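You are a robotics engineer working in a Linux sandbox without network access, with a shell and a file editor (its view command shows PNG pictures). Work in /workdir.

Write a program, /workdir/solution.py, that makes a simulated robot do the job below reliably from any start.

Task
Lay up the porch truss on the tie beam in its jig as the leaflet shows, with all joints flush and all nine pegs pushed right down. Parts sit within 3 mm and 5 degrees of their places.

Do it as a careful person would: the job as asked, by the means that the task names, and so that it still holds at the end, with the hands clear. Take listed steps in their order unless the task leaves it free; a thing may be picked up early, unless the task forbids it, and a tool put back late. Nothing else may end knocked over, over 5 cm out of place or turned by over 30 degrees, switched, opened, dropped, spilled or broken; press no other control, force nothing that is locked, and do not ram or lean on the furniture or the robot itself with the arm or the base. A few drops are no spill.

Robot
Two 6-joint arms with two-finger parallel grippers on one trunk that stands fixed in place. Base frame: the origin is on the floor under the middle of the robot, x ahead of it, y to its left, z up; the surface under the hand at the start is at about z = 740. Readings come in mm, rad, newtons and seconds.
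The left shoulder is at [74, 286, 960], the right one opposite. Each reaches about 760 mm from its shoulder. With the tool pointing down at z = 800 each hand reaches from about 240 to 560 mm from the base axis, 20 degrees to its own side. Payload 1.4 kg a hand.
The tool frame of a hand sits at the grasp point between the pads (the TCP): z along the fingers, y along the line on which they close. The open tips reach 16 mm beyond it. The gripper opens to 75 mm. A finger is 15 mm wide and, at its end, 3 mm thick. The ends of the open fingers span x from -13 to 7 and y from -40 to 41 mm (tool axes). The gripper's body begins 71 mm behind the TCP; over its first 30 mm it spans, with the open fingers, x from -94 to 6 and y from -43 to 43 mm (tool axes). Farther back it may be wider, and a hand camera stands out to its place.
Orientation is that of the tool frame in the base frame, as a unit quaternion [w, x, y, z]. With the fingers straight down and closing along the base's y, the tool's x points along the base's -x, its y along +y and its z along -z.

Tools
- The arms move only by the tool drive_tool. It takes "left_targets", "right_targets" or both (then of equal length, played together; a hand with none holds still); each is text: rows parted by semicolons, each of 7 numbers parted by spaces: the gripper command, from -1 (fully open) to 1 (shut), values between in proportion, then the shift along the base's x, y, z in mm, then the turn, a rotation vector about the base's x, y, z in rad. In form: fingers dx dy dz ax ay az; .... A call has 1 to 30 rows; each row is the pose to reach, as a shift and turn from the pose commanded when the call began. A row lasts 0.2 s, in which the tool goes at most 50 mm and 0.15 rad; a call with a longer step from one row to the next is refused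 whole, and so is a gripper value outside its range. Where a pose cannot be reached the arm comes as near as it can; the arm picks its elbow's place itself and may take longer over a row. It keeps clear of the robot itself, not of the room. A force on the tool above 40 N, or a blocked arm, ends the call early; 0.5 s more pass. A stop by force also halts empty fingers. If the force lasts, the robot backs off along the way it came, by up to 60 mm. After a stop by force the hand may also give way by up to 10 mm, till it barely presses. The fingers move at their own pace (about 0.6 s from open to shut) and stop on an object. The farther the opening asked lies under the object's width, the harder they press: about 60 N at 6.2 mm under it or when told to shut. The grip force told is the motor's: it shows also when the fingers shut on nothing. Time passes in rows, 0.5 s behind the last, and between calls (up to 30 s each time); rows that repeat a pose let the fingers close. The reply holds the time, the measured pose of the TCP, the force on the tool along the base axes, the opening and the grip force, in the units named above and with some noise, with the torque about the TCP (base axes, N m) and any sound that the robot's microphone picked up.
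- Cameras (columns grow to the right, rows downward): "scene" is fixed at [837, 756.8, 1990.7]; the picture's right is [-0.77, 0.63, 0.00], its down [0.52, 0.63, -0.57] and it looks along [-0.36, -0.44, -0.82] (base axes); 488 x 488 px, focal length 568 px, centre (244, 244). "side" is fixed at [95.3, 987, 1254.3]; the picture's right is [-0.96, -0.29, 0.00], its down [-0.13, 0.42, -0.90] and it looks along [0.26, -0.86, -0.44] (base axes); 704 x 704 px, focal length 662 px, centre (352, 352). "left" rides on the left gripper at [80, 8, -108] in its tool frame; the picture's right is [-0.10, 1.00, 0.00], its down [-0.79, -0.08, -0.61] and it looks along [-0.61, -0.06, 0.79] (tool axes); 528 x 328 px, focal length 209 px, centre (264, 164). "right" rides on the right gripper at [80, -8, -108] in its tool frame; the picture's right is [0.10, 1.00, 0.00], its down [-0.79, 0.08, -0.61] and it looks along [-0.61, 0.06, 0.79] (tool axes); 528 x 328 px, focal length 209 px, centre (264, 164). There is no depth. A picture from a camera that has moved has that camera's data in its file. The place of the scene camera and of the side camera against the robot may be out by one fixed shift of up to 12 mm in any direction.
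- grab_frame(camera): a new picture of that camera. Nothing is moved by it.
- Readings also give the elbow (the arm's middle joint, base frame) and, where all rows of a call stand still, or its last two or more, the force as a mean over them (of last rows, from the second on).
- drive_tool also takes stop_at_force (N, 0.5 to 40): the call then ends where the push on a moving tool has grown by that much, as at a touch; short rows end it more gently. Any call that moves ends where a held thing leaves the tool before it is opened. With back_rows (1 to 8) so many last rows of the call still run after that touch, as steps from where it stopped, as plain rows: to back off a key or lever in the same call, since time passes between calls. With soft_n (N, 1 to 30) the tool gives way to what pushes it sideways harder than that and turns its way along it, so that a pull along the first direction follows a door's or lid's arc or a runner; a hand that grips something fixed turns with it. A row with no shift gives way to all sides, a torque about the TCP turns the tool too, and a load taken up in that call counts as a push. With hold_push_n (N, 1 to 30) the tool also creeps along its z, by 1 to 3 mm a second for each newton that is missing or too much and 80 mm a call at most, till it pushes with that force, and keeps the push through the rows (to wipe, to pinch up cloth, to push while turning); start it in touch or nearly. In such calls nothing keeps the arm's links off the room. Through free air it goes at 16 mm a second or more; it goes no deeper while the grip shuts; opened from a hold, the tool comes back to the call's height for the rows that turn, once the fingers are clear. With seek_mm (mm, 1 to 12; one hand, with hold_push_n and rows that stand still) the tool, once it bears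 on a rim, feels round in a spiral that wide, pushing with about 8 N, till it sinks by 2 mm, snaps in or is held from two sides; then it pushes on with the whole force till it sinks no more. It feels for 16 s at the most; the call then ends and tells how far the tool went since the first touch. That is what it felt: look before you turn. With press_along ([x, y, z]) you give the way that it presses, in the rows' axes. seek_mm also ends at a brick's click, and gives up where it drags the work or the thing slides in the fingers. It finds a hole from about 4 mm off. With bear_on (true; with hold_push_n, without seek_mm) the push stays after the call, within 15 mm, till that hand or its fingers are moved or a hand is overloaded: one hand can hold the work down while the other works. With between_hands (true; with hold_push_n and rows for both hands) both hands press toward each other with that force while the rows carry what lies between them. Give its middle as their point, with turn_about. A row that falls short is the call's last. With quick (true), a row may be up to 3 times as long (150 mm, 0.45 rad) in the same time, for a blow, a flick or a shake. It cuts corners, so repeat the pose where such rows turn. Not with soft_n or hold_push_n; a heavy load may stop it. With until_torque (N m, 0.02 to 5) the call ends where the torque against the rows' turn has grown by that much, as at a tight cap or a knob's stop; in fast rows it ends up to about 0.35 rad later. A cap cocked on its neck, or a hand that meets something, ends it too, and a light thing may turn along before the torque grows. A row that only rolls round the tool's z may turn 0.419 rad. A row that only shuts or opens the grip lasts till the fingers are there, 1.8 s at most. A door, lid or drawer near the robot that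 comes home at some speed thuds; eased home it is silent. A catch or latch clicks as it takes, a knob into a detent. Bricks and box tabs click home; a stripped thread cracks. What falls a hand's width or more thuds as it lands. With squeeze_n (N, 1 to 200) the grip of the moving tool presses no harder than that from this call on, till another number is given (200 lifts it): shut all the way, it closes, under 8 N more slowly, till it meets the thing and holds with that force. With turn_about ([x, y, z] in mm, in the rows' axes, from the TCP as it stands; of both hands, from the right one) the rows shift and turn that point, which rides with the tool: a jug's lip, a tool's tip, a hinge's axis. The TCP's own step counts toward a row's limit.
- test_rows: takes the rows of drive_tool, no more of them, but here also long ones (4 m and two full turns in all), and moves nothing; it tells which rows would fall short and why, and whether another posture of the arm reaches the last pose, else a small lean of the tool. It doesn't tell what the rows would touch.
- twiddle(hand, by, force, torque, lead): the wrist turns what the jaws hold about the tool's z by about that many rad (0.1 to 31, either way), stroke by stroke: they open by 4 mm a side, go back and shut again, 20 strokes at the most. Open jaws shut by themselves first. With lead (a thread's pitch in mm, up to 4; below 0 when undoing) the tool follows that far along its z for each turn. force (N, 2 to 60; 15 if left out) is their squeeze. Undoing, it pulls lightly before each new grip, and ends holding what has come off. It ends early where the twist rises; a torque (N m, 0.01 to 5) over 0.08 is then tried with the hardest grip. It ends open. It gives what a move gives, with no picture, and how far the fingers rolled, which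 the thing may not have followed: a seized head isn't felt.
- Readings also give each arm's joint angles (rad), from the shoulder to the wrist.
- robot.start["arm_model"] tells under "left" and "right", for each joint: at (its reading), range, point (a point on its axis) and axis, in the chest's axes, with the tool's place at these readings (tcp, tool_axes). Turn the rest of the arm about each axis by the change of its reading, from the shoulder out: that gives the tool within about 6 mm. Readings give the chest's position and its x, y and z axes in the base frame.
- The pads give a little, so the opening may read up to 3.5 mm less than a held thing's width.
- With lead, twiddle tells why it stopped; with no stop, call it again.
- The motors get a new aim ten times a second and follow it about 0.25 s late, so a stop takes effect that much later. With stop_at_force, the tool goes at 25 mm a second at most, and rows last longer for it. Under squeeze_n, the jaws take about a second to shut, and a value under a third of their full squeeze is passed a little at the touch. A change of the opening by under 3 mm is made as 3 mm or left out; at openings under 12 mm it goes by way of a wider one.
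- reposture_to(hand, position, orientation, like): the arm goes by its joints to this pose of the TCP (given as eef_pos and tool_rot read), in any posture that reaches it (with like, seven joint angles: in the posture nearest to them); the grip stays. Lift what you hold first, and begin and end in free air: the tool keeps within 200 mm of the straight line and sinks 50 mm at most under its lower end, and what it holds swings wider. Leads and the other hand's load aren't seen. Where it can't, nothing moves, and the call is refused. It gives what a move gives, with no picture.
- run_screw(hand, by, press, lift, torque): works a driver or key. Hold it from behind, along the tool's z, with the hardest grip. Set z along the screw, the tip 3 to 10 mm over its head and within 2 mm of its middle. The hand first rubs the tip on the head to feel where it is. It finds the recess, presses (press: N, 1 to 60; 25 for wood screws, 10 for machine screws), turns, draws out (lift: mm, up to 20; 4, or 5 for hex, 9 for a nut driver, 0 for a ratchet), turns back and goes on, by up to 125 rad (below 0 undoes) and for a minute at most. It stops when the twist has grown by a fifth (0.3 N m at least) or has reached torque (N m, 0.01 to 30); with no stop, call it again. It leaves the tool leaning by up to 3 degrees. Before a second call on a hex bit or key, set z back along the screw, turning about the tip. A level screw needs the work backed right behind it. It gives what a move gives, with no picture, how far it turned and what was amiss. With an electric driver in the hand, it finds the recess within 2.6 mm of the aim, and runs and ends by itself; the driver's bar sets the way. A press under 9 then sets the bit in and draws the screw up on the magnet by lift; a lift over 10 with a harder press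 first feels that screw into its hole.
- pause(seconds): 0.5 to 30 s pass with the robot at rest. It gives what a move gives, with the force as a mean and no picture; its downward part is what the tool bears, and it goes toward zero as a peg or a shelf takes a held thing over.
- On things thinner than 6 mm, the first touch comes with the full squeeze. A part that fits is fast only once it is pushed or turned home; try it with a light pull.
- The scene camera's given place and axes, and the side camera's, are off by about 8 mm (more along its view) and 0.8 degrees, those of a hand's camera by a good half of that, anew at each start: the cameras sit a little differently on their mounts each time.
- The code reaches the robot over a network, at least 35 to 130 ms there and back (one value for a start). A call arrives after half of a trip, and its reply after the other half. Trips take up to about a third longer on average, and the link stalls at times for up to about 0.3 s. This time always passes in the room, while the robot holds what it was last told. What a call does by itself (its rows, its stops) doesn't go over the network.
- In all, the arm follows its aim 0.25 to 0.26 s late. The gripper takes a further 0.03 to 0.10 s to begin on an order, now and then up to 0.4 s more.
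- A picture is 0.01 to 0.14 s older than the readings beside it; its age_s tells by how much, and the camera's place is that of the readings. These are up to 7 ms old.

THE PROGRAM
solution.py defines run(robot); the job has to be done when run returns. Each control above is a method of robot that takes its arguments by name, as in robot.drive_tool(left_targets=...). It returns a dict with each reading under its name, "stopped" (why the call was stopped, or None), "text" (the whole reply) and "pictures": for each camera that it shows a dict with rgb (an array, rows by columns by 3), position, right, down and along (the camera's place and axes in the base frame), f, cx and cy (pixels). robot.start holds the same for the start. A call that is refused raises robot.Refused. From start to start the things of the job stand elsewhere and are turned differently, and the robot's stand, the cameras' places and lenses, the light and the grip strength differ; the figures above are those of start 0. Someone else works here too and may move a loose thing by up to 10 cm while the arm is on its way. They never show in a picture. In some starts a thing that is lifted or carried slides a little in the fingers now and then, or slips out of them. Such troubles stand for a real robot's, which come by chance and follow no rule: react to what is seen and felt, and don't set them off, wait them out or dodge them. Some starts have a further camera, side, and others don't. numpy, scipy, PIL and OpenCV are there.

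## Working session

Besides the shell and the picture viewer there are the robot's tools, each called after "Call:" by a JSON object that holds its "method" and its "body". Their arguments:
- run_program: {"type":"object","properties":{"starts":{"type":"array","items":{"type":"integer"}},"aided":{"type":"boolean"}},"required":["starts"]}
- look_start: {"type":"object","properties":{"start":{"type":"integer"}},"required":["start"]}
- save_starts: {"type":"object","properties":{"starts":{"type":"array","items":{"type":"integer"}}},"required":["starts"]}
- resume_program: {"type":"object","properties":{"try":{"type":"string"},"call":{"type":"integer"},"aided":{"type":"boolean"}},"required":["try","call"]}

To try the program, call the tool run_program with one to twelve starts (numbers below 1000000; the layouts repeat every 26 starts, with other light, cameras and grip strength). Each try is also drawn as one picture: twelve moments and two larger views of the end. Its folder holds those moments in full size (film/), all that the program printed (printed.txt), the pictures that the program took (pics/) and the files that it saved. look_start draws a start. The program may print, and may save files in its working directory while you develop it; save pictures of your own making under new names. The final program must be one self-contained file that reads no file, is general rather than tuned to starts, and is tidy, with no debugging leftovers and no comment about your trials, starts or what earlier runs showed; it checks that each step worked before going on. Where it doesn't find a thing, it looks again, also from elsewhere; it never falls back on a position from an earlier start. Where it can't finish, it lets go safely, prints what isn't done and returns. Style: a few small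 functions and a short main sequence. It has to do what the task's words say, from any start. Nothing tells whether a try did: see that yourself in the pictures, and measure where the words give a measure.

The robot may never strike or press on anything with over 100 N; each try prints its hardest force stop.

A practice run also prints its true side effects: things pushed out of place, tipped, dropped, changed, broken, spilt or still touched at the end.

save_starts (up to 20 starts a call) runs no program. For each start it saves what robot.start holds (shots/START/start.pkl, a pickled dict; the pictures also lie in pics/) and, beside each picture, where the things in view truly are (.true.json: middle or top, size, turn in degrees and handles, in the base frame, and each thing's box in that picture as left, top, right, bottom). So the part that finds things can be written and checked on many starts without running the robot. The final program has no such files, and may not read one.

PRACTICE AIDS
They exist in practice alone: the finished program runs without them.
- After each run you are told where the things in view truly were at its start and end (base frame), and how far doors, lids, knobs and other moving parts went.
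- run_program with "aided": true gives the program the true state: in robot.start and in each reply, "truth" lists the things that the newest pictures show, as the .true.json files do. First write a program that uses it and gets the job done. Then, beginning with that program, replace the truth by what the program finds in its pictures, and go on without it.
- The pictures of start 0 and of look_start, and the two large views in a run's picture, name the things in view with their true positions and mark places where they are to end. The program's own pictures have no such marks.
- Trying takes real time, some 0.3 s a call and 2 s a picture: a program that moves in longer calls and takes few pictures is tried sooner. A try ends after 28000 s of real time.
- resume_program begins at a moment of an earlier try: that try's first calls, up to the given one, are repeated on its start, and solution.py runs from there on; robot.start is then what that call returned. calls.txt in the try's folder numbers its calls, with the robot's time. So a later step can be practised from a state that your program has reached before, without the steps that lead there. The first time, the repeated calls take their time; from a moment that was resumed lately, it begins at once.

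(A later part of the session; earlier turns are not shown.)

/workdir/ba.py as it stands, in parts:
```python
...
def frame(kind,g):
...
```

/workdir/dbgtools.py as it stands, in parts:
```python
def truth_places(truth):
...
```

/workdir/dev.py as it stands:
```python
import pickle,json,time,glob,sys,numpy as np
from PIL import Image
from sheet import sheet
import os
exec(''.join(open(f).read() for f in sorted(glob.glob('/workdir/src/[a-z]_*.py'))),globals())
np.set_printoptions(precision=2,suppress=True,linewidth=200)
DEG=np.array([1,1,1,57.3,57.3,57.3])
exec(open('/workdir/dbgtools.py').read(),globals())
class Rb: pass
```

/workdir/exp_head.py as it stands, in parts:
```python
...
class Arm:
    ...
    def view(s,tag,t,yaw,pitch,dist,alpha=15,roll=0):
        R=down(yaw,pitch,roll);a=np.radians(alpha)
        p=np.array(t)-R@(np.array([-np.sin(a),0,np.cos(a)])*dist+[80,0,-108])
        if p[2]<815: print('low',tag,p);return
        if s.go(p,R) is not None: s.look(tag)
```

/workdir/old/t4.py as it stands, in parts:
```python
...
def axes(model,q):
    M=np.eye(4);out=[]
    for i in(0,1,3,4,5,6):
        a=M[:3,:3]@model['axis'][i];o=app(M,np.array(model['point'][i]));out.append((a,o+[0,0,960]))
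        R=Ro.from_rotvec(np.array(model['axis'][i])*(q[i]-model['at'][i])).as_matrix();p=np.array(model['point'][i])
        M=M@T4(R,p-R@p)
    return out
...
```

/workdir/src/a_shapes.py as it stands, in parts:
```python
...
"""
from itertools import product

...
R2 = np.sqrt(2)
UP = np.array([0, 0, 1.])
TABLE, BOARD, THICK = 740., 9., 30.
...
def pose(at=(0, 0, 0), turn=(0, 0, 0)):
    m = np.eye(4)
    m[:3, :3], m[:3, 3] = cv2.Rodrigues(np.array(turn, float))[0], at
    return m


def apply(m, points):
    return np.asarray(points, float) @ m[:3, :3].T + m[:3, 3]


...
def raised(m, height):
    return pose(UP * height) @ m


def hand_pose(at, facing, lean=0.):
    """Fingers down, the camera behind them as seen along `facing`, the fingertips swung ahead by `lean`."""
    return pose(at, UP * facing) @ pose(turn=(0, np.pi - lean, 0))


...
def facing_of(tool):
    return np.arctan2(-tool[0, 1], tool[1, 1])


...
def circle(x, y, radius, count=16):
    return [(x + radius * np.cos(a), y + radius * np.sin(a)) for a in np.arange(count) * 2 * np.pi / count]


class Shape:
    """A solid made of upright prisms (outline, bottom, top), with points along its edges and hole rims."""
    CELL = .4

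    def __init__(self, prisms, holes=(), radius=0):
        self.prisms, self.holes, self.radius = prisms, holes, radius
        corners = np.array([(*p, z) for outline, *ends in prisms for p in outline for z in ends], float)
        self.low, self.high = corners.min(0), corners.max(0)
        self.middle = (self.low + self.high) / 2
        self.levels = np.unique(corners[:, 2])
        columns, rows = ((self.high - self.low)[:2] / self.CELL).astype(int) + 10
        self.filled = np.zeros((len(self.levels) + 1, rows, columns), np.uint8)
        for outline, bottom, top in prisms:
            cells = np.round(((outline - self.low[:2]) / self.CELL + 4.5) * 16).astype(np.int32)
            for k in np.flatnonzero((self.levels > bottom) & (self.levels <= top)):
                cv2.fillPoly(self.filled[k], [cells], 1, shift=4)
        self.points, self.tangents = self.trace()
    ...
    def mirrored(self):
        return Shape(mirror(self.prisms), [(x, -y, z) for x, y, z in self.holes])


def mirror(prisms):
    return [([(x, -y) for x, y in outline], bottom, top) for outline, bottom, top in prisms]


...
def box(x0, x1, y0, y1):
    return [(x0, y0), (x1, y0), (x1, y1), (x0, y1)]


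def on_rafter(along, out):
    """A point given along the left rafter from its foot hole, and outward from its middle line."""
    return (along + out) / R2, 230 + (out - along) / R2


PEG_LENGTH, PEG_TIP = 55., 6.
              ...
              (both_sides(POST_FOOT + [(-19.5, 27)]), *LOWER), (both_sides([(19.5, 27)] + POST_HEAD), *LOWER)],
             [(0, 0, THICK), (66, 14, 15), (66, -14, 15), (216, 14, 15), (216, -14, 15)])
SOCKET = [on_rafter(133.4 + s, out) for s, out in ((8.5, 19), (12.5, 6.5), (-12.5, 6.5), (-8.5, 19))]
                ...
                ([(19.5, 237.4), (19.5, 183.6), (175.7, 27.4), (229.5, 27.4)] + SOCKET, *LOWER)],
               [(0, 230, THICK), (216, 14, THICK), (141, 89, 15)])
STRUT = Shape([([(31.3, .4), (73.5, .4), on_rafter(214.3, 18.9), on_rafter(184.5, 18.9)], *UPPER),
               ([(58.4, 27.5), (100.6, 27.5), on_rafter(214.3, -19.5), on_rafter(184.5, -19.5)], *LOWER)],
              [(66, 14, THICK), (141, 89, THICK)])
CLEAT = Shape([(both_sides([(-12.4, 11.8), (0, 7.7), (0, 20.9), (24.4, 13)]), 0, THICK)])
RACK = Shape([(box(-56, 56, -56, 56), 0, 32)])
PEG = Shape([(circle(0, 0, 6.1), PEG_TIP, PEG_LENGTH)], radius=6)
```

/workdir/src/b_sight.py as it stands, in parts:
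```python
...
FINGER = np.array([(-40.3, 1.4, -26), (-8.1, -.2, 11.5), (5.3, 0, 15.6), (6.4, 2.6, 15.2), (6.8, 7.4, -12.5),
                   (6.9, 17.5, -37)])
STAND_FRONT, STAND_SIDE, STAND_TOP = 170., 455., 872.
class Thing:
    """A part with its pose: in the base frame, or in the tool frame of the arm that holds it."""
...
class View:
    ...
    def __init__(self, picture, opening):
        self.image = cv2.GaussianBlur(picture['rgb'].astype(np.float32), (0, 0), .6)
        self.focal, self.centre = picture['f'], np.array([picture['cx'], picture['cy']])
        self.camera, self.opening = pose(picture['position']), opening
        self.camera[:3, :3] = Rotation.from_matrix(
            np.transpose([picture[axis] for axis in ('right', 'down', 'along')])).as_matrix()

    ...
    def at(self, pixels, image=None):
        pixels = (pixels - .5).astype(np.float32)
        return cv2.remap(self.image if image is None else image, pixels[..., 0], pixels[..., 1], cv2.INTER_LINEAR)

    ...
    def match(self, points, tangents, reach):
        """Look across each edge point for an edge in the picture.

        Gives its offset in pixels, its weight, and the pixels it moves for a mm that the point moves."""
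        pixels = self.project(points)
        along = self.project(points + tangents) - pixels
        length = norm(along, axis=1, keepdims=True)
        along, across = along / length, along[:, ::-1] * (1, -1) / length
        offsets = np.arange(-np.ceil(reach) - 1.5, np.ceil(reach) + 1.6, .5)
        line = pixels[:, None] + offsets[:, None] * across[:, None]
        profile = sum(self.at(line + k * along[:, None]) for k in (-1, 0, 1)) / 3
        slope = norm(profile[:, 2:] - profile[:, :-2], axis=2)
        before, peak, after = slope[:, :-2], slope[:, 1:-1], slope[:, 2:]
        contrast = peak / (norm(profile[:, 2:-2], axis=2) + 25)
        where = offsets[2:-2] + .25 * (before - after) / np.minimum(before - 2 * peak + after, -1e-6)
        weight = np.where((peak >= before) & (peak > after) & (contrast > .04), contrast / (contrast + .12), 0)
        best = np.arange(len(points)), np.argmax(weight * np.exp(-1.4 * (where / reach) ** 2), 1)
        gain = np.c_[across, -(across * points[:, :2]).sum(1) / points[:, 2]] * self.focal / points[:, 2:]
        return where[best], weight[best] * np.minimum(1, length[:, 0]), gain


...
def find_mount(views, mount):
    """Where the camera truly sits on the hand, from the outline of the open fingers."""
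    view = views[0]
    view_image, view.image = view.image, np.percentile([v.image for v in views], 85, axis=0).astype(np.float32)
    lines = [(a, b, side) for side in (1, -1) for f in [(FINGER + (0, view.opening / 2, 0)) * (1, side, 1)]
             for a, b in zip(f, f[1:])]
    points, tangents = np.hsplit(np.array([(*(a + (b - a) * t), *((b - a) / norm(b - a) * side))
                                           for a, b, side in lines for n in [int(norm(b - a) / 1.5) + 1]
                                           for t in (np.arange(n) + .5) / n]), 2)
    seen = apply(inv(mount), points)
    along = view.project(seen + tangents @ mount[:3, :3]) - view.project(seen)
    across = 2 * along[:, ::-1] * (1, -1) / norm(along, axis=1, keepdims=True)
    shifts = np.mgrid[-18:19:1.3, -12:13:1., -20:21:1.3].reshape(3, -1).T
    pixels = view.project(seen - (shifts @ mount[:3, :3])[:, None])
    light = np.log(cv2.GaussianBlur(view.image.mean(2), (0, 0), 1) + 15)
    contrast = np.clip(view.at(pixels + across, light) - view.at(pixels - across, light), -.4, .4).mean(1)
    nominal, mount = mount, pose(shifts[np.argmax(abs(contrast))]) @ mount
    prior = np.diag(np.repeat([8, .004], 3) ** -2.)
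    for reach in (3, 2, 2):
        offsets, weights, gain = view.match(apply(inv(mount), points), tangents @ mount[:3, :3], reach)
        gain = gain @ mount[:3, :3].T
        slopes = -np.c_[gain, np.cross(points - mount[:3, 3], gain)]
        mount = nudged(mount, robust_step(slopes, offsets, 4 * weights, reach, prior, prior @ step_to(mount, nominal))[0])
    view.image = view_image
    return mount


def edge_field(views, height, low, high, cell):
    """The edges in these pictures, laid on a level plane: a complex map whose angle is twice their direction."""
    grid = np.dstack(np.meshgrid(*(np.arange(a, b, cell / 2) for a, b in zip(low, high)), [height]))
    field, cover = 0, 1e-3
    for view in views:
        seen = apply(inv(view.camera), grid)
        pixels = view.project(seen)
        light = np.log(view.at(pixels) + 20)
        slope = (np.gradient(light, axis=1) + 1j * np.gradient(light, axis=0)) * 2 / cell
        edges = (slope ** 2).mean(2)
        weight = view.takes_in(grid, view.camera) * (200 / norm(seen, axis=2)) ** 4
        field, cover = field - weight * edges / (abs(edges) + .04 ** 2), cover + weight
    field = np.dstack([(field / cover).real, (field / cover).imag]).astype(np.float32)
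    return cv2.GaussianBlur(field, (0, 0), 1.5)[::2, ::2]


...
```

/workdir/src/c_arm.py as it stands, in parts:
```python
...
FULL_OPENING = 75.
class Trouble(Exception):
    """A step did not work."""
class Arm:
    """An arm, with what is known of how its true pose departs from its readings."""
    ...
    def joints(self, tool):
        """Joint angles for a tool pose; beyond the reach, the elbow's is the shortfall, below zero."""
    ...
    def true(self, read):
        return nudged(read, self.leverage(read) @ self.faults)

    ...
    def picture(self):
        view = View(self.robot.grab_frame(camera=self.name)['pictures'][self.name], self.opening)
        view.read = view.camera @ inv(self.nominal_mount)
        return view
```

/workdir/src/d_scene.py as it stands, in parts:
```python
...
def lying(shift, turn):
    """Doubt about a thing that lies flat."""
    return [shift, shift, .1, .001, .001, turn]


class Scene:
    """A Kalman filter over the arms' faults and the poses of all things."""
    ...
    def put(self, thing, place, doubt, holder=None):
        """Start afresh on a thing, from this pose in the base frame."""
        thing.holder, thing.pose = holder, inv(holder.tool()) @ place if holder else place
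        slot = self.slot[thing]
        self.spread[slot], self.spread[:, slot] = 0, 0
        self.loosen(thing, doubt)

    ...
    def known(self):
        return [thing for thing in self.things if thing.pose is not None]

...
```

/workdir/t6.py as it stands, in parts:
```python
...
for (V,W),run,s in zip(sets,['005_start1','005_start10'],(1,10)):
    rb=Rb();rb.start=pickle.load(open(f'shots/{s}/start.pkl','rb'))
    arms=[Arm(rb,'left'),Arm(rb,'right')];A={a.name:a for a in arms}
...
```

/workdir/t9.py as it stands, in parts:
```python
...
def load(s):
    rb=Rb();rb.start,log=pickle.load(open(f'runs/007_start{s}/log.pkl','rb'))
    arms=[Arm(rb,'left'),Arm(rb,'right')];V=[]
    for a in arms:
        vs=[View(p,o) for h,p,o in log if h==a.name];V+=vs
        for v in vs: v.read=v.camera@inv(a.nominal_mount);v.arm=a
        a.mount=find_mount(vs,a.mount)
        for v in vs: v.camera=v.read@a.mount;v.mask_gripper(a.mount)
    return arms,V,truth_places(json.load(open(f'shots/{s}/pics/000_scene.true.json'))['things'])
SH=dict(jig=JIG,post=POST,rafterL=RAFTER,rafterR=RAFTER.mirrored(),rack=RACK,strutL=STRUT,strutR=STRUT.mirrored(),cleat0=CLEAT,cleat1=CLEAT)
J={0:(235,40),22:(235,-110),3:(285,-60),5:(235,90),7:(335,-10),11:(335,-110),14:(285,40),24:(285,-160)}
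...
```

View /workdir/v/a.png

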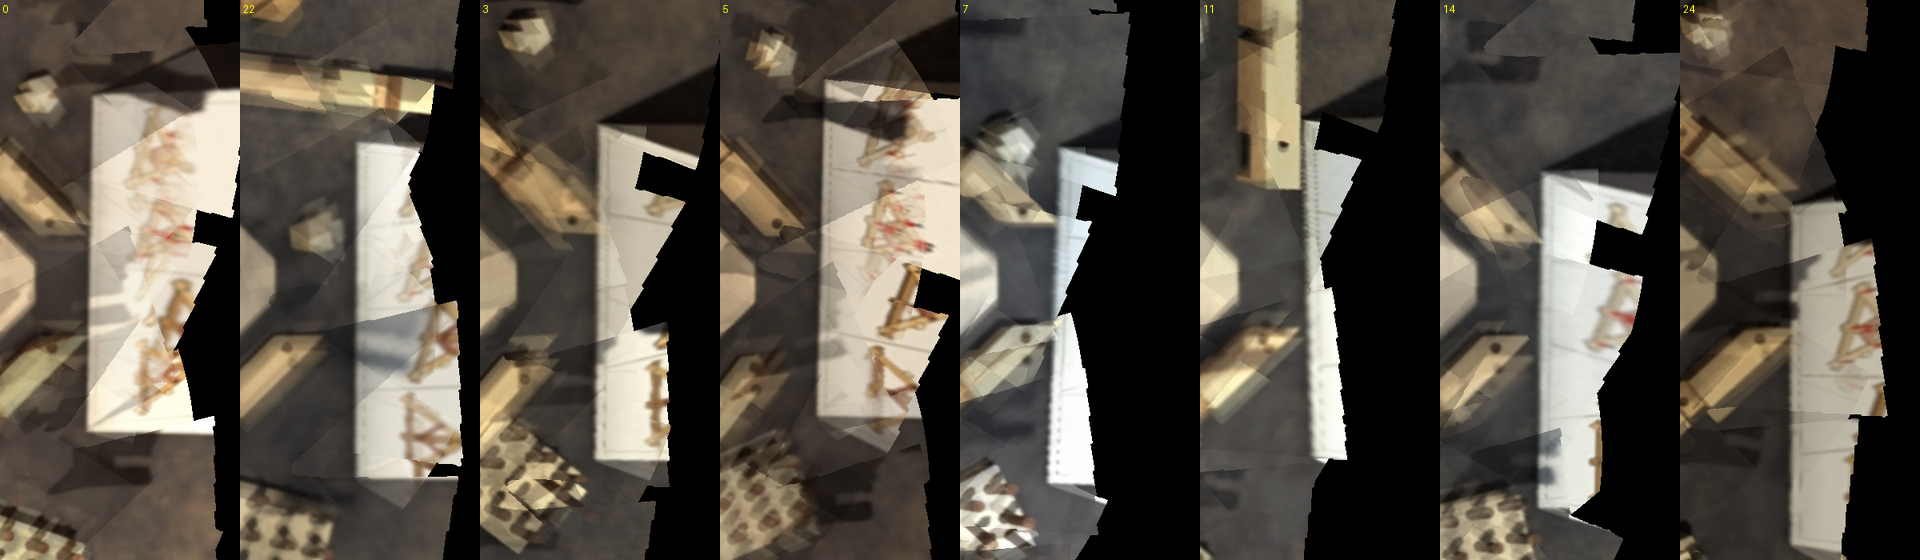

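```bash
cd /workdir
python - <<'E'
s=open('src/a_shapes.py').read()
s=s.replace('''def hand_pose(at, facing, lean=0.):
    """Fingers down, the camera behind them as seen along `facing`, the fingertips swung ahead by `lean`."""
    return pose(at, UP * facing) @ pose(turn=(0, np.pi - lean, 0))
''','''def hand_pose(at, facing, lean=0., roll=0.):
    """Fingers down, the camera behind them as seen along `facing`; their tips swung ahead and to the left."""
    return pose(at, UP * facing) @ pose(turn=(roll, 0, 0)) @ pose(turn=(0, np.pi - lean, 0))
''')
s=s.replace('''    """A solid made of upright prisms (outline, bottom, top), with points along its edges and hole rims."""
    CELL = .4

    def __init__(self, prisms, holes=(), radius=0):
        self.prisms, self.holes, self.radius = prisms, holes, radius
''','''    """A solid made of upright prisms (outline, bottom, top), with points along its edges and hole rims.

    A hold is a way to take it: (x, y, direction along the pads, width, depth of the fingertips, cost)."""
    CELL = .4

    def __init__(self, prisms, holes=(), holds=(), radius=0):
        self.prisms, self.holes, self.holds, self.radius = prisms, holes, holds, radius
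''')
s=s.replace("return Shape(mirror(self.prisms), [(x, -y, z) for x, y, z in self.holes])","""return Shape(mirror(self.prisms), [(x, -y, z) for x, y, z in self.holes],
                     [(x, -y, -direction, *rest) for x, y, direction, *rest in self.holds])""")
s=s.replace("(216, 14, 15), (216, -14, 15)])","(216, 14, 15), (216, -14, 15)],\n             [(x, 0, 0, 54, 21, cost) for x, cost in ((125, 0), (160, .5))])")
s=s.replace("(141, 89, 15)])","(141, 89, 15)],\n               [(*on_rafter(s, 0), -np.pi / 4, 38, 21, cost) for s, cost in ((160, 0), (108, .5), (70, 2))])")
s=s.replace("(141, 89, THICK)])","(141, 89, THICK)],\n              [(52 + t / R2, t / R2, np.pi / 4, 30, 16, cost) for t, cost in ((84, 0), (50, 1), (110, 1))])")
s=s.replace("(24.4, 13)]), 0, THICK)])","(24.4, 13)]), 0, THICK)],\n              holds=[(6, 0, np.pi / 2, 36.8, 12, 0), (0, 0, 0, 41.8, 18, 2)])")
s=s.replace("PEG = Shape([(circle(0, 0, 6.1), PEG_TIP, PEG_LENGTH)], radius=6)","""LEAFLET = Shape([(box(0, 6, -210, 210), -2, 0)])
PEG = Shape([(circle(0, 0, 6.1), PEG_TIP, PEG_LENGTH)], radius=6,
            holds=[(0, 0, direction, 12, 18, 0) for direction in np.arange(8) * np.pi / 8])""")
open('src/a_shapes.py','w').write(s)
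s=open('src/b_sight.py').read()
s=s.replace("cv2.GaussianBlur(picture['rgb'].astype(np.float32), (0, 0), .6)","cv2.GaussianBlur(picture['rgb'].astype(np.float32) ** 1.5 / 16, (0, 0), .6)")
s=s.replace("contrast = peak / (norm(profile[:, 2:-2], axis=2) + 25)","contrast = peak / (1.5 * norm(profile[:, 2:-2], axis=2) + 16)")
s=s.replace("(0, 0), 1) + 15)","(0, 0), 1) + 6) / 1.5")
s=s.replace("light = np.log(view.at(pixels) + 20)","light = np.log(view.at(pixels) + 8) / 1.5")
open('src/b_sight.py','w').write(s)
E
cat > src/e_plan.py <<'E'


# ---------------------------------------------------------------- room to move

class Relief:
    """The heights of all that stands in the room, seen from above in cells of 1 mm."""
    CORNER, SIZE = np.array([-100, -1000]), (2000, 1100)

    def __init__(self, scene, without=()):
        blocks = [(box(-100, STAND_FRONT + 4, -STAND_SIDE - 4, STAND_SIDE + 4), STAND_TOP)]
        blocks += [(circle(60, y, 75), 1100) for y in (300, -300)]
        blocks += [(apply(scene.leaflet, [(*p, 0) for p in box(x - 3, 170, -218, 218)])[:, :2], TABLE + 1.73 * x + 9)
                   for x in range(0, 160, 5)]
        for thing in scene.known():
            if not thing.holder and thing not in without:
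                for outline, *ends in thing.shape.prisms:
                    corners = apply(thing.pose, [(*p, z) for z in ends[::-1] for p in outline])
                    flat = corners[:, :2].astype(np.float32)
                    upright = thing.pose[2, 2] > .998
                    blocks.append((flat[:len(outline)] if upright else cv2.convexHull(flat)[:, 0], corners[:, 2].max()))
        self.grown = {0: np.full(self.SIZE, TABLE, np.float32)}
        for outline, top in sorted(blocks, key=lambda block: block[1]):
            cv2.fillPoly(self.grown[0], [np.round((outline - self.CORNER) * 4).astype(np.int32)], float(top), shift=2)

    def under(self, points, margin=0):
        """The greatest height within the margin of each point."""
        if margin not in self.grown:
            disc = cv2.getStructuringElement(cv2.MORPH_ELLIPSE, (2 * margin + 1,) * 2)
            self.grown[margin] = cv2.dilate(self.grown[0], disc)
        x, y = np.clip(points[:, :2] - self.CORNER + .5, 0, np.subtract(self.SIZE[::-1], 1)).astype(int).T
        return self.grown[margin][y, x]

    def headroom(self, points, margin):
        return (points[:, 2] - self.under(points, margin)).min()


@lru_cache
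def hand_points(opening):
    """Points on the outside of the fingers, the gripper's body and the camera, in the tool frame."""
    finger = [(x, side * (opening / 2 + out), z) for z in (16, 11, 6, 0, -6, -12, -20, -30, -45, -60)
              for x in np.linspace(max(-8.1 - .86 * (11.5 - z), -70), 7, 7) for side in (1, -1)
              for out in (0, np.interp(z, FINGER[:2:-1, 2], FINGER[:2:-1, 1], left=28))]
    body = list(product(np.linspace(-98, 10, 8), np.linspace(-62, 62, 9), (-70, -150)))
    camera = [(86 + x, y, -116 + z) for x, z in circle(0, 0, 28) for y in (-26, -9, 9, 26)]
    return np.array(finger + body + camera)


class Grip:
    """A way for an arm to hold a thing; `tool` is the tool's pose in the thing's own axes."""

    def __init__(self, arm, shape, hold, turned, lean, roll):
        x, y, direction, self.width, depth, cost = hold
        self.arm, self.lean, self.roll, self.cost = arm, lean, roll, cost + 6 * lean ** 2 + 40 * roll ** 2
        tip = np.array([x, y, shape.high[2] - (17 if roll else depth)])
        self.tool, self.closed = (hand_pose(tip, direction + turned, lean, r) @ pose((0, 0, -15)) for r in (roll, 0))

    def rating(self, relief, place, gap, taking):
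        """The cost of this grip on a thing at this pose, with so much gap at each finger."""
        tool = place @ (self.tool if taking else self.closed)
        slack = min(self.arm.slack(raised(tool, height)) for height in (0, 45))
        if slack < .06:
            return np.inf
        points = apply(tool, hand_points(min(self.width + 2 * gap, FULL_OPENING)))
        tight = next((cost for margin, cost in ((7, 0), (4, .7), (2, 2)) if relief.headroom(points, margin) > 2), np.inf)
        return tight + 6 * max(0, .35 - slack) + self.cost / 2


def grips_on(arms, shape):
    return [Grip(arm, shape, *way) for arm in arms for way in
            product(shape.holds, (0, np.pi), (0, .15, .3, .45, .6), (0,) if shape.radius else (0, .17, -.17, .34, -.34))]


def resting_places(scene, relief, shape):
    """Level, free places between the two arms, the nearest to both first."""
    feet = shape.points[shape.points[:, 2] == 0]
    feet = (feet[::len(feet) // 12] + shape.middle * (1, 1, 0)) / 2
    for x, y in sorted(product(range(240, 520, 14), range(-150, 151, 14)), key=lambda p: np.hypot(p[0] - 60, abs(p[1]) + 300)):
        for turn in np.arange(16) * np.pi / 8:
            place = pose((x, y, 0), UP * turn) @ pose(-shape.middle * (1, 1, 0))
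            floor = relief.under(apply(place, shape.points[::2]), 7).max()
            if floor < TABLE + 42 and relief.under(apply(place, feet), 0).min() > floor - 1:
                yield raised(place, floor)


def plan(scene, thing, goal):
    """The grip to take a thing with, and where to bring it: to the goal, or to where a better grip can be had."""
    relief, grips = Relief(scene, [thing]), grips_on(scene.arms, thing.shape)
    takes = {grip: grip.rating(relief, thing.pose, 7, True) for grip in grips}
    fits = {grip: grip.rating(relief, goal, 3, False) + grip.cost for grip in grips if grip.cost < 2.5 and not grip.roll}
    options = [(takes[grip] + fits[grip], grip, goal) for grip in fits]
    firsts, seconds = (sorted((g for g in cost if cost[g] < np.inf), key=cost.get)[:6] for cost in (takes, fits))
    if firsts and seconds and min(cost for cost, *_ in options) > takes[firsts[0]] + fits[seconds[0]] + RELAY_COST:
        for place in islice(resting_places(scene, relief, thing.shape), 300):
            first, grip = min(((takes[g] + g.rating(relief, place, 4, False), g) for g in firsts), key=lambda o: o[0])
            if first < np.inf:
                second = min(fits[g] + g.rating(relief, place, 7, True) for g in seconds)
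                options.append((first + second + RELAY_COST, grip, place))
    cost, grip, place = min(options, key=lambda option: option[0])
    if cost == np.inf:
        raise Trouble(f'no way to bring the {thing.name} to its place')
    grip.total = cost
    return grip, place


RELAY_COST = 3
E
sed -i 's/^from itertools import product/from functools import lru_cache\nfrom itertools import islice, product/' src/a_shapes.py
sed -i 's/^        self.probe = Thing(.probe., None)/        self.arms, self.probe, self.leaflet = arms, Thing("probe", None), None/' src/d_scene.py
cat > t13.py <<'E'
from t9 import *
from collections import Counter
JP={}
def jigpos(T):
    x,y=apply(T['rafterR'],(*on_rafter(146,0),15)*np.array([1,-1,1]))[:2]+(-181,205)
    return round((x-235)/50)*50+235,round((y-40)/50)*50+40
for s in (map(int,sys.argv[1:]) if sys.argv[1:] else range(26)):
    rb=Rb();rb.start=pickle.load(open(f'shots/{s}/start.pkl','rb'));arms=[Arm(rb,'left'),Arm(rb,'right')]
    tr=sum((json.load(open(f))['things'] for f in glob.glob(f'shots/{s}/pics/000_scene.true.json')),[])
    T=truth_places(tr)
    if len(T)<8: print(s,'missing',list(T));continue
    jp=J.get(s) or jigpos(T);T['jig']=G=pose((*jp,749))
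    P={n:Thing(n,sh) for n,sh in SH.items()}
    for k,(x,y) in enumerate(product((-36,0,36),repeat=2)): P['peg%d'%k]=Thing('peg',PEG);T['peg%d'%k]=T['rack']@pose((x,y,7.5))
    sc=Scene(arms,list(P.values()));sc.leaflet=G@pose((385,0,0));out=[];t0=time.time()
    for n,t in P.items(): sc.put(t,T[n],lying(.5,.005))
    goals=dict(post=G,rafterL=G,rafterR=G,strutL=G,strutR=G)
    for k,m in enumerate((1,-1)):
        x,y=on_rafter(133.4,19.3);goals['cleat%d'%k]=G@pose((x,m*y,0),UP*m*np.pi/4)
    for k,(x,y) in enumerate([(0,230),(216,14),(141,89),(66,14),(0,0),(216,-14),(66,-14),(141,-89),(0,-230)]): goals['peg%d'%k]=G@pose((x,y,0))
    for n,g in goals.items():
        t=P[n];d=n[:4]+n[-1]+':'
        for k in range(3):
            try: grip,place=plan(sc,t,g)
            except Exception as e: d+='FAIL';t.pose=g;break
            d+=f"{grip.arm.name[0]}{grip.total:.0f}"+(f"/l{grip.lean:.2f}".replace('0.','.') if grip.lean>.2 else '')+(f"/r{grip.roll:.2f}" if grip.roll else '');t.pose=place
            if place is g: break
            d+=f'@{place[2,3]:.0f}>'
        if n[:3]!='peg' or 'FAIL' in d or '/l.6' in d: out.append(d)
    print(s,jp,' '.join(out),'%.0fs'%(time.time()-t0))
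E
sed -i 's/^    feet = shape.points\[shape.points\[:, 2\] == 0\]/    if shape.radius:\n        return\n&/' src/e_plan.py; python t13.py
```

```text
0 (235, 40) postt:l0 raftL:l0 raftR:r0 struL:r4@779>r0 struR:r1 clea0:FAIL clea1:FAIL peg00:r5/l.60 5s
1 (285, -60) postt:l0 raftL:l0 raftR:r0 struL:r0 struR:r2 clea0:FAIL clea1:FAIL 3s
2 (235, -160) postt:l3/l.45 raftL:r0 raftR:r0 struL:r0 struR:r3 clea0:FAIL clea1:FAIL peg88:FAIL 3s
3 (285, -60) postt:l0 raftL:l0 raftR:r1 struL:r0 struR:r1 clea0:FAIL clea1:FAIL 3s
4 (335, -110) postt:l3@749>r0 raftL:l1/l.30 raftR:r0 struL:r1 struR:r5/l.30@779>r1 clea0:FAIL clea1:FAIL 6s
5 (235, 90) postt:l3@749>l0 raftL:l0 raftR:r1 struL:r3@779>l0 struR:FAIL clea0:FAIL clea1:FAIL peg00:FAIL 8s
6 (235, -60) postt:l0 raftL:l0 raftR:r0 struL:r11/r0.34@779>r0 struR:r1 clea0:FAIL clea1:FAIL 5s
7 (335, -10) postt:l1 raftL:l0 raftR:r0 struL:r2/l.30 struR:r1 clea0:FAIL clea1:FAIL 3s
8 (285, -60) postt:l0 raftL:l1 raftR:r0 struL:r3@779>r0 struR:r6/l.60@779>r1 clea0:FAIL clea1:FAIL 7s
9 (235, -60) postt:l0 raftL:l0 raftR:r0 struL:r3/l.30 struR:r1 clea0:FAIL clea1:FAIL 3s
10 (335, -10) postt:l1 raftL:l0 raftR:r0 struL:r2/l.30 struR:r6/l.45 clea0:FAIL clea1:FAIL 5s
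11 (335, -110) postt:l3@749>r0 raftL:l8/r-0.34@779>r0 raftR:r0 struL:r0 struR:r5/l.30@779>r1 clea0:FAIL clea1:FAIL 8s
12 (235, -60) postt:l0 raftL:l0 raftR:r0 struL:r1 struR:r1 clea0:FAIL clea1:FAIL 3s
13 (235, -110) postt:l1 raftL:l0 raftR:r0 struL:r0 struR:r2 clea0:FAIL clea1:FAIL peg88:FAIL 3s
14 (285, 40) postt:l0 raftL:l0 raftR:r0 struL:r2/l.30 struR:r2 clea0:FAIL clea1:FAIL peg00:r4/l.60 3s
15 (235, -160) postt:l3/l.45 raftL:l0 raftR:r0 struL:r0 struR:r1 clea0:FAIL clea1:FAIL peg88:FAIL 3s
16 (285, -110) postt:l3@779>r0 raftL:l2 raftR:r0 struL:r0 struR:r2 clea0:FAIL clea1:FAIL 4s
17 (235, -60) postt:l0 raftL:l0 raftR:r0 struL:r0 struR:r1 clea0:FAIL clea1:FAIL 3s
18 (285, 190) postt:l0 raftL:l4/r-0.17@779>l0 raftR:r0 struL:r3@779>l0 struR:r5/l.30@779>l1 clea0:FAIL clea1:FAIL peg00:l5/l.60 peg11:FAIL peg22:FAIL peg55:FAIL 7s
19 (285, -60) postt:l0 raftL:l0 raftR:r0 struL:r0 struR:r1 clea0:FAIL clea1:FAIL 3s
20 (285, -10) postt:l3@749>r0 raftL:l4/r-0.17@779>l0 raftR:r0 struL:r0 struR:r1 clea0:FAIL clea1:FAIL 6s
21 (285, -60) postt:l0 raftL:l0 raftR:r0 struL:r0 struR:r1 clea0:FAIL clea1:FAIL 3s
22 (235, -110) postt:l1 raftL:l2 raftR:r0 struL:r0 struR:r1 clea0:FAIL clea1:FAIL 3s
23 (235, -160) postt:l3/l.45 raftL:r0 raftR:r0 struL:r3/l.30 struR:r3 clea0:FAIL clea1:FAIL 3s
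24 (285, -160) postt:l3@749>r0 raftL:l0 raftR:r0 struL:r8/l.60/r-0.17@779>r0 struR:r1 clea0:FAIL clea1:FAIL 5s
25 (285, -60) postt:l0 raftL:l0 raftR:r0 struL:r0 struR:r1 clea0:FAIL clea1:FAIL 3s
```

```bash
cd /workdir; python - <<'E'
s=open('src/e_plan.py').read()
s=s.replace("(0, .15, .3, .45, .6), (0,) if","(0, .15, .3, .45, .6, -.15, -.3), (0,) if")
s=s.replace("body = list(product(np.linspace(-98, 10, 8), np.linspace(-62, 62, 9), (-70, -150)))","body = [(x, y * half, z) for x in np.linspace(-96, 8, 8) for y in np.linspace(-1, 1, 7)\n            for half, z in ((46, -70), (55, -100), (55, -150))]")
s=s.replace("def plan(scene, thing, goal):","def plan(scene, thing, goal, spares=None):")
s=s.replace("fits = {grip: grip.rating(relief, goal, 3, False)","fits = {grip: grip.rating(relief, raised(goal, 14 * (thing.shape is CLEAT)), 3, False)")
s=s.replace("islice(resting_places(scene, relief, thing.shape), 300)","spares or islice(resting_places(scene, relief, thing.shape), 300)")
open('src/e_plan.py','w').write(s)
s=open('t13.py').read()
s=s.replace("plan(sc,t,g)","plan(sc,t,g,[v for m,v in goals.items() if m[:3]=='peg' and m>n] if n[:3]=='peg' else None)")
s=s.replace("'/l.6' in d:","'/l.6' in d or '>' in d:").replace("d=n[:4]+n[-1]+':'","d=n[0]+n[-1]+':'").replace("if n[:3]!='peg' or","if n[0]=='c' or").replace("if grip.lean>.2","if abs(grip.lean)>.2")
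open('t13.py','w').write(s)
E
python t13.py
```

```text
0 (235, 40) sL:r3@779>r0 c0:FAIL c1:FAIL p0:r3@749>l0 8s
1 (285, -60) c0:FAIL c1:FAIL 5s
2 (235, -160) c0:FAIL c1:FAIL p8:FAIL 5s
3 (285, -60) c0:FAIL c1:FAIL 5s
4 (335, -110) pt:l3@749>r0 sR:r5/l.30@779>r1 c0:FAIL c1:FAIL 9s
5 (235, 90) pt:l3@749>l0 sL:r3@779>l0 sR:r5/l-.30@779>l1 c0:FAIL c1:FAIL p0:r3@749>l0 12s
6 (235, -60) sL:r4/l-.30@779>l0 c0:FAIL c1:FAIL 7s
7 (335, -10) c0:FAIL c1:FAIL p0:r3@749>l0 6s
8 (285, -60) sL:r3@779>r0 sR:r6/l.60@779>r1 c0:FAIL c1:FAIL 9s
9 (235, -60) c0:FAIL c1:FAIL 5s
10 (335, -10) c0:FAIL c1:FAIL p0:r3@749>l0 7s
11 (335, -110) pt:l3@749>r0 rL:l8/r-0.34@779>r0 sR:r5/l.30@779>r1 c0:FAIL c1:FAIL 9s
12 (235, -60) c0:FAIL c1:FAIL 5s
13 (235, -110) c0:FAIL c1:FAIL p8:FAIL 5s
14 (285, 40) c0:FAIL c1:FAIL p0:r3@749>l0 5s
15 (235, -160) c0:FAIL c1:FAIL 5s
16 (285, -110) pt:l3@779>r0 c0:FAIL c1:FAIL 5s
17 (235, -60) c0:FAIL c1:FAIL 5s
18 (285, 190) rL:l4/r-0.17@779>l0 sL:r3@779>l0 sR:r5/l.30@779>l1 c0:FAIL c1:FAIL p0:r4/l.30@749>l0 p1:r4/l.30@749>l0 p2:r4/l.45@749>l0 p3:r3@749>l0 p5:r4/l.30@749>l0 11s
19 (285, -60) c0:FAIL c1:FAIL 5s
20 (285, -10) pt:l3@749>r0 rL:l4/r-0.17@779>l0 c0:FAIL c1:FAIL 7s
21 (285, -60) c0:FAIL c1:FAIL 5s
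22 (235, -110) c0:FAIL c1:FAIL 4s
23 (235, -160) c0:FAIL c1:FAIL 4s
24 (285, -160) pt:l3@749>r0 sL:r8/l.60/r-0.17@779>r0 c0:FAIL c1:FAIL 7s
25 (285, -60) c0:FAIL c1:FAIL 5s
```

```bash
cd /workdir; sed -i 's/14 \* (thing.shape is CLEAT)/16 * (thing.shape is CLEAT)/' src/e_plan.py; cat >> t13.py <<'E'
    if len(sys.argv)==2:
        t=P['peg8'];rel=Relief(sc,[t])
        for g in grips_on(arms[1:],PEG):
            tool=goals['peg8']@g.closed;sl=min(g.arm.slack(raised(tool,h)) for h in(0,45));hr=rel.headroom(apply(tool,hand_points(18)),2)
            if hr>2 and sl>-.1: print(round(facing_of(tool),2),g.lean,round(sl,2),round(hr),g.arm.joints(tool))
E
python t13.py 13; python t13.py 0 1 2 4 7 10 11 18 22 24 | cut -c1-150
```

```text
13 (235, -110) c0:l0 c1:l3@779>r0 p8:FAIL 7s
-0.0 -0.15 0.67 5 [-0.16  0.25  2.13  0.9   0.02 -0.16]
-0.0 -0.3 0.55 5 [-0.15  0.4   1.99  1.04  0.04 -0.14]
0.39 0 0.52 6 [-0.11  0.08  2.29  0.77 -0.   -0.5 ]
0.39 0.15 0.4 3 [-0.18 -0.06  2.41  0.66 -0.08 -0.57]
0.39 -0.15 0.64 5 [-0.06  0.22  2.17  0.88  0.06 -0.44]
0.39 -0.3 0.58 5 [-0.01  0.37  2.05  1.    0.12 -0.39]
0.79 0 0.47 6 [-0.05  0.04  2.34  0.76 -0.   -0.83]
0.79 0.15 0.39 3 [-0.15 -0.06  2.42  0.7  -0.12 -0.93]
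0.79 -0.15 0.57 5 [ 0.04  0.17  2.24  0.84  0.1  -0.74]
0.79 -0.3 0.64 5 [ 0.11  0.3   2.14  0.93  0.19 -0.65]
1.18 0 0.42 6 [-0.   -0.01  2.39  0.76 -0.   -1.18]
1.18 0.15 0.39 3 [-0.14 -0.07  2.42  0.75 -0.15 -1.32]
1.18 -0.15 0.47 5 [ 0.12  0.09  2.34  0.79  0.13 -1.05]
1.18 -0.3 0.54 5 [ 0.22  0.21  2.27  0.84  0.24 -0.93]
-1.96 0.15 0.38 5 [-0.31 -0.08  2.43  0.8   0.15  1.65]
-1.96 0.3 0.24 4 [-0.16 -0.04  2.4   0.86  0.29  1.82]
-1.96 0.45 0.07 3 [-0.02  0.04  2.35  0.94  0.42  1.99]
-1.96 0.6 -0.1 2 [0.11 0.15 2.28 1.03 0.52 2.16]
1.57 0 0.36 6 [ 0.02 -0.08  2.45  0.77 -0.   -1.55]
1.57 0.15 0.35 5 [-0.14 -0.08  2.43  0.81 -0.15 -1.71]
1.57 0.3 0.18 4 [-0.29 -0.04  2.39  0.88 -0.29 -1.87]
1.57 0.45 0.02 3 [-0.43  0.05  2.33  0.96 -0.41 -2.04]
1.57 -0.15 0.36 5 [ 0.17 -0.02  2.45  0.74  0.15 -1.4 ]
1.57 -0.3 0.38 5 [ 0.3   0.08  2.43  0.73  0.29 -1.25]
-1.57 0 0.43 6 [-0.44 -0.    2.38  0.76  0.    1.13]
-1.57 0.15 0.39 5 [-0.31 -0.07  2.42  0.74  0.14  1.26]
-1.57 0.3 0.36 4 [-0.16 -0.1   2.45  0.75  0.3   1.41]
-1.57 0.45 0.36 3 [ 0.   -0.08  2.45  0.77  0.45  1.57]
-1.57 0.6 0.3 2 [ 0.15 -0.    2.43  0.82  0.59  1.76]
-1.57 -0.15 0.49 5 [-0.56  0.1   2.32  0.8  -0.13  1.01]
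-1.57 -0.3 0.56 5 [-0.66  0.22  2.25  0.85 -0.24  0.89]
1.96 0.15 -0.06 5 [-0.15 -0.09  2.44  0.87 -0.13 -2.12]
-1.18 0 0.48 6 [-0.4   0.05  2.33  0.76  0.    0.78]
-1.18 0.15 0.39 3 [-0.29 -0.06  2.42  0.69  0.12  0.88]
-1.18 -0.15 0.58 5 [-0.48  0.18  2.23  0.85 -0.1   0.69]
-1.18 -0.3 0.63 5 [-0.54  0.32  2.12  0.95 -0.18  0.61]
-0.79 0 0.52 6 [-0.33  0.08  2.29  0.77  0.    0.45]
-0.79 -0.15 0.65 5 [-0.38  0.23  2.16  0.89 -0.06  0.4 ]
-0.79 -0.3 0.58 5 [-0.42  0.38  2.03  1.01 -0.11  0.35]
-0.39 -0.15 0.67 5 [-0.27  0.25  2.13  0.91 -0.02  0.12]
-0.39 -0.3 0.55 5 [-0.28  0.41  1.99  1.04 -0.03  0.11]
0 (235, 40) sL:r3@779>r0 c0:l0 c1:l1 p0:r3@749>l0 8s
1 (285, -60) c0:l0 c1:l4@779>r0 7s
2 (235, -160) c0:l0 c1:l3@779>r0 p8:FAIL 7s
4 (335, -110) pt:l3@749>r0 sR:r5/l.30@779>r1 c0:l5@740>l1 c1:l3@740>r0 13s
7 (335, -10) c0:l0 c1:l5/l.60@740>r0 p0:r3@749>l0 7s
10 (335, -10) c0:l0 c1:l5/l.45/r0.17@740>r0 p0:r3@749>l0 9s
11 (335, -110) pt:l3@749>r0 rL:l8/r-0.34@779>r0 sR:r5/l.30@779>r1 c0:l1 c1:l3@740>r0 13s
18 (285, 190) rL:l4/r-0.17@779>l0 sL:r3@779>l0 sR:r5/l.30@779>l1 c0:l2 c1:l0 p0:r4/l.30@749>l0 p1:r4/l.30@749>l0 p2:r4/l.45@749>l0 p3:r3@749>l0 p5:r4/
22 (235, -110) c0:r5/l.30/r-0.17@779>r0 c1:l3@779>r0 9s
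24 (285, -160) pt:l3@749>r0 sL:r8/l.60/r-0.17@779>r0 c0:l4/l.30@779>r0 c1:l3@779>r0 13s
```

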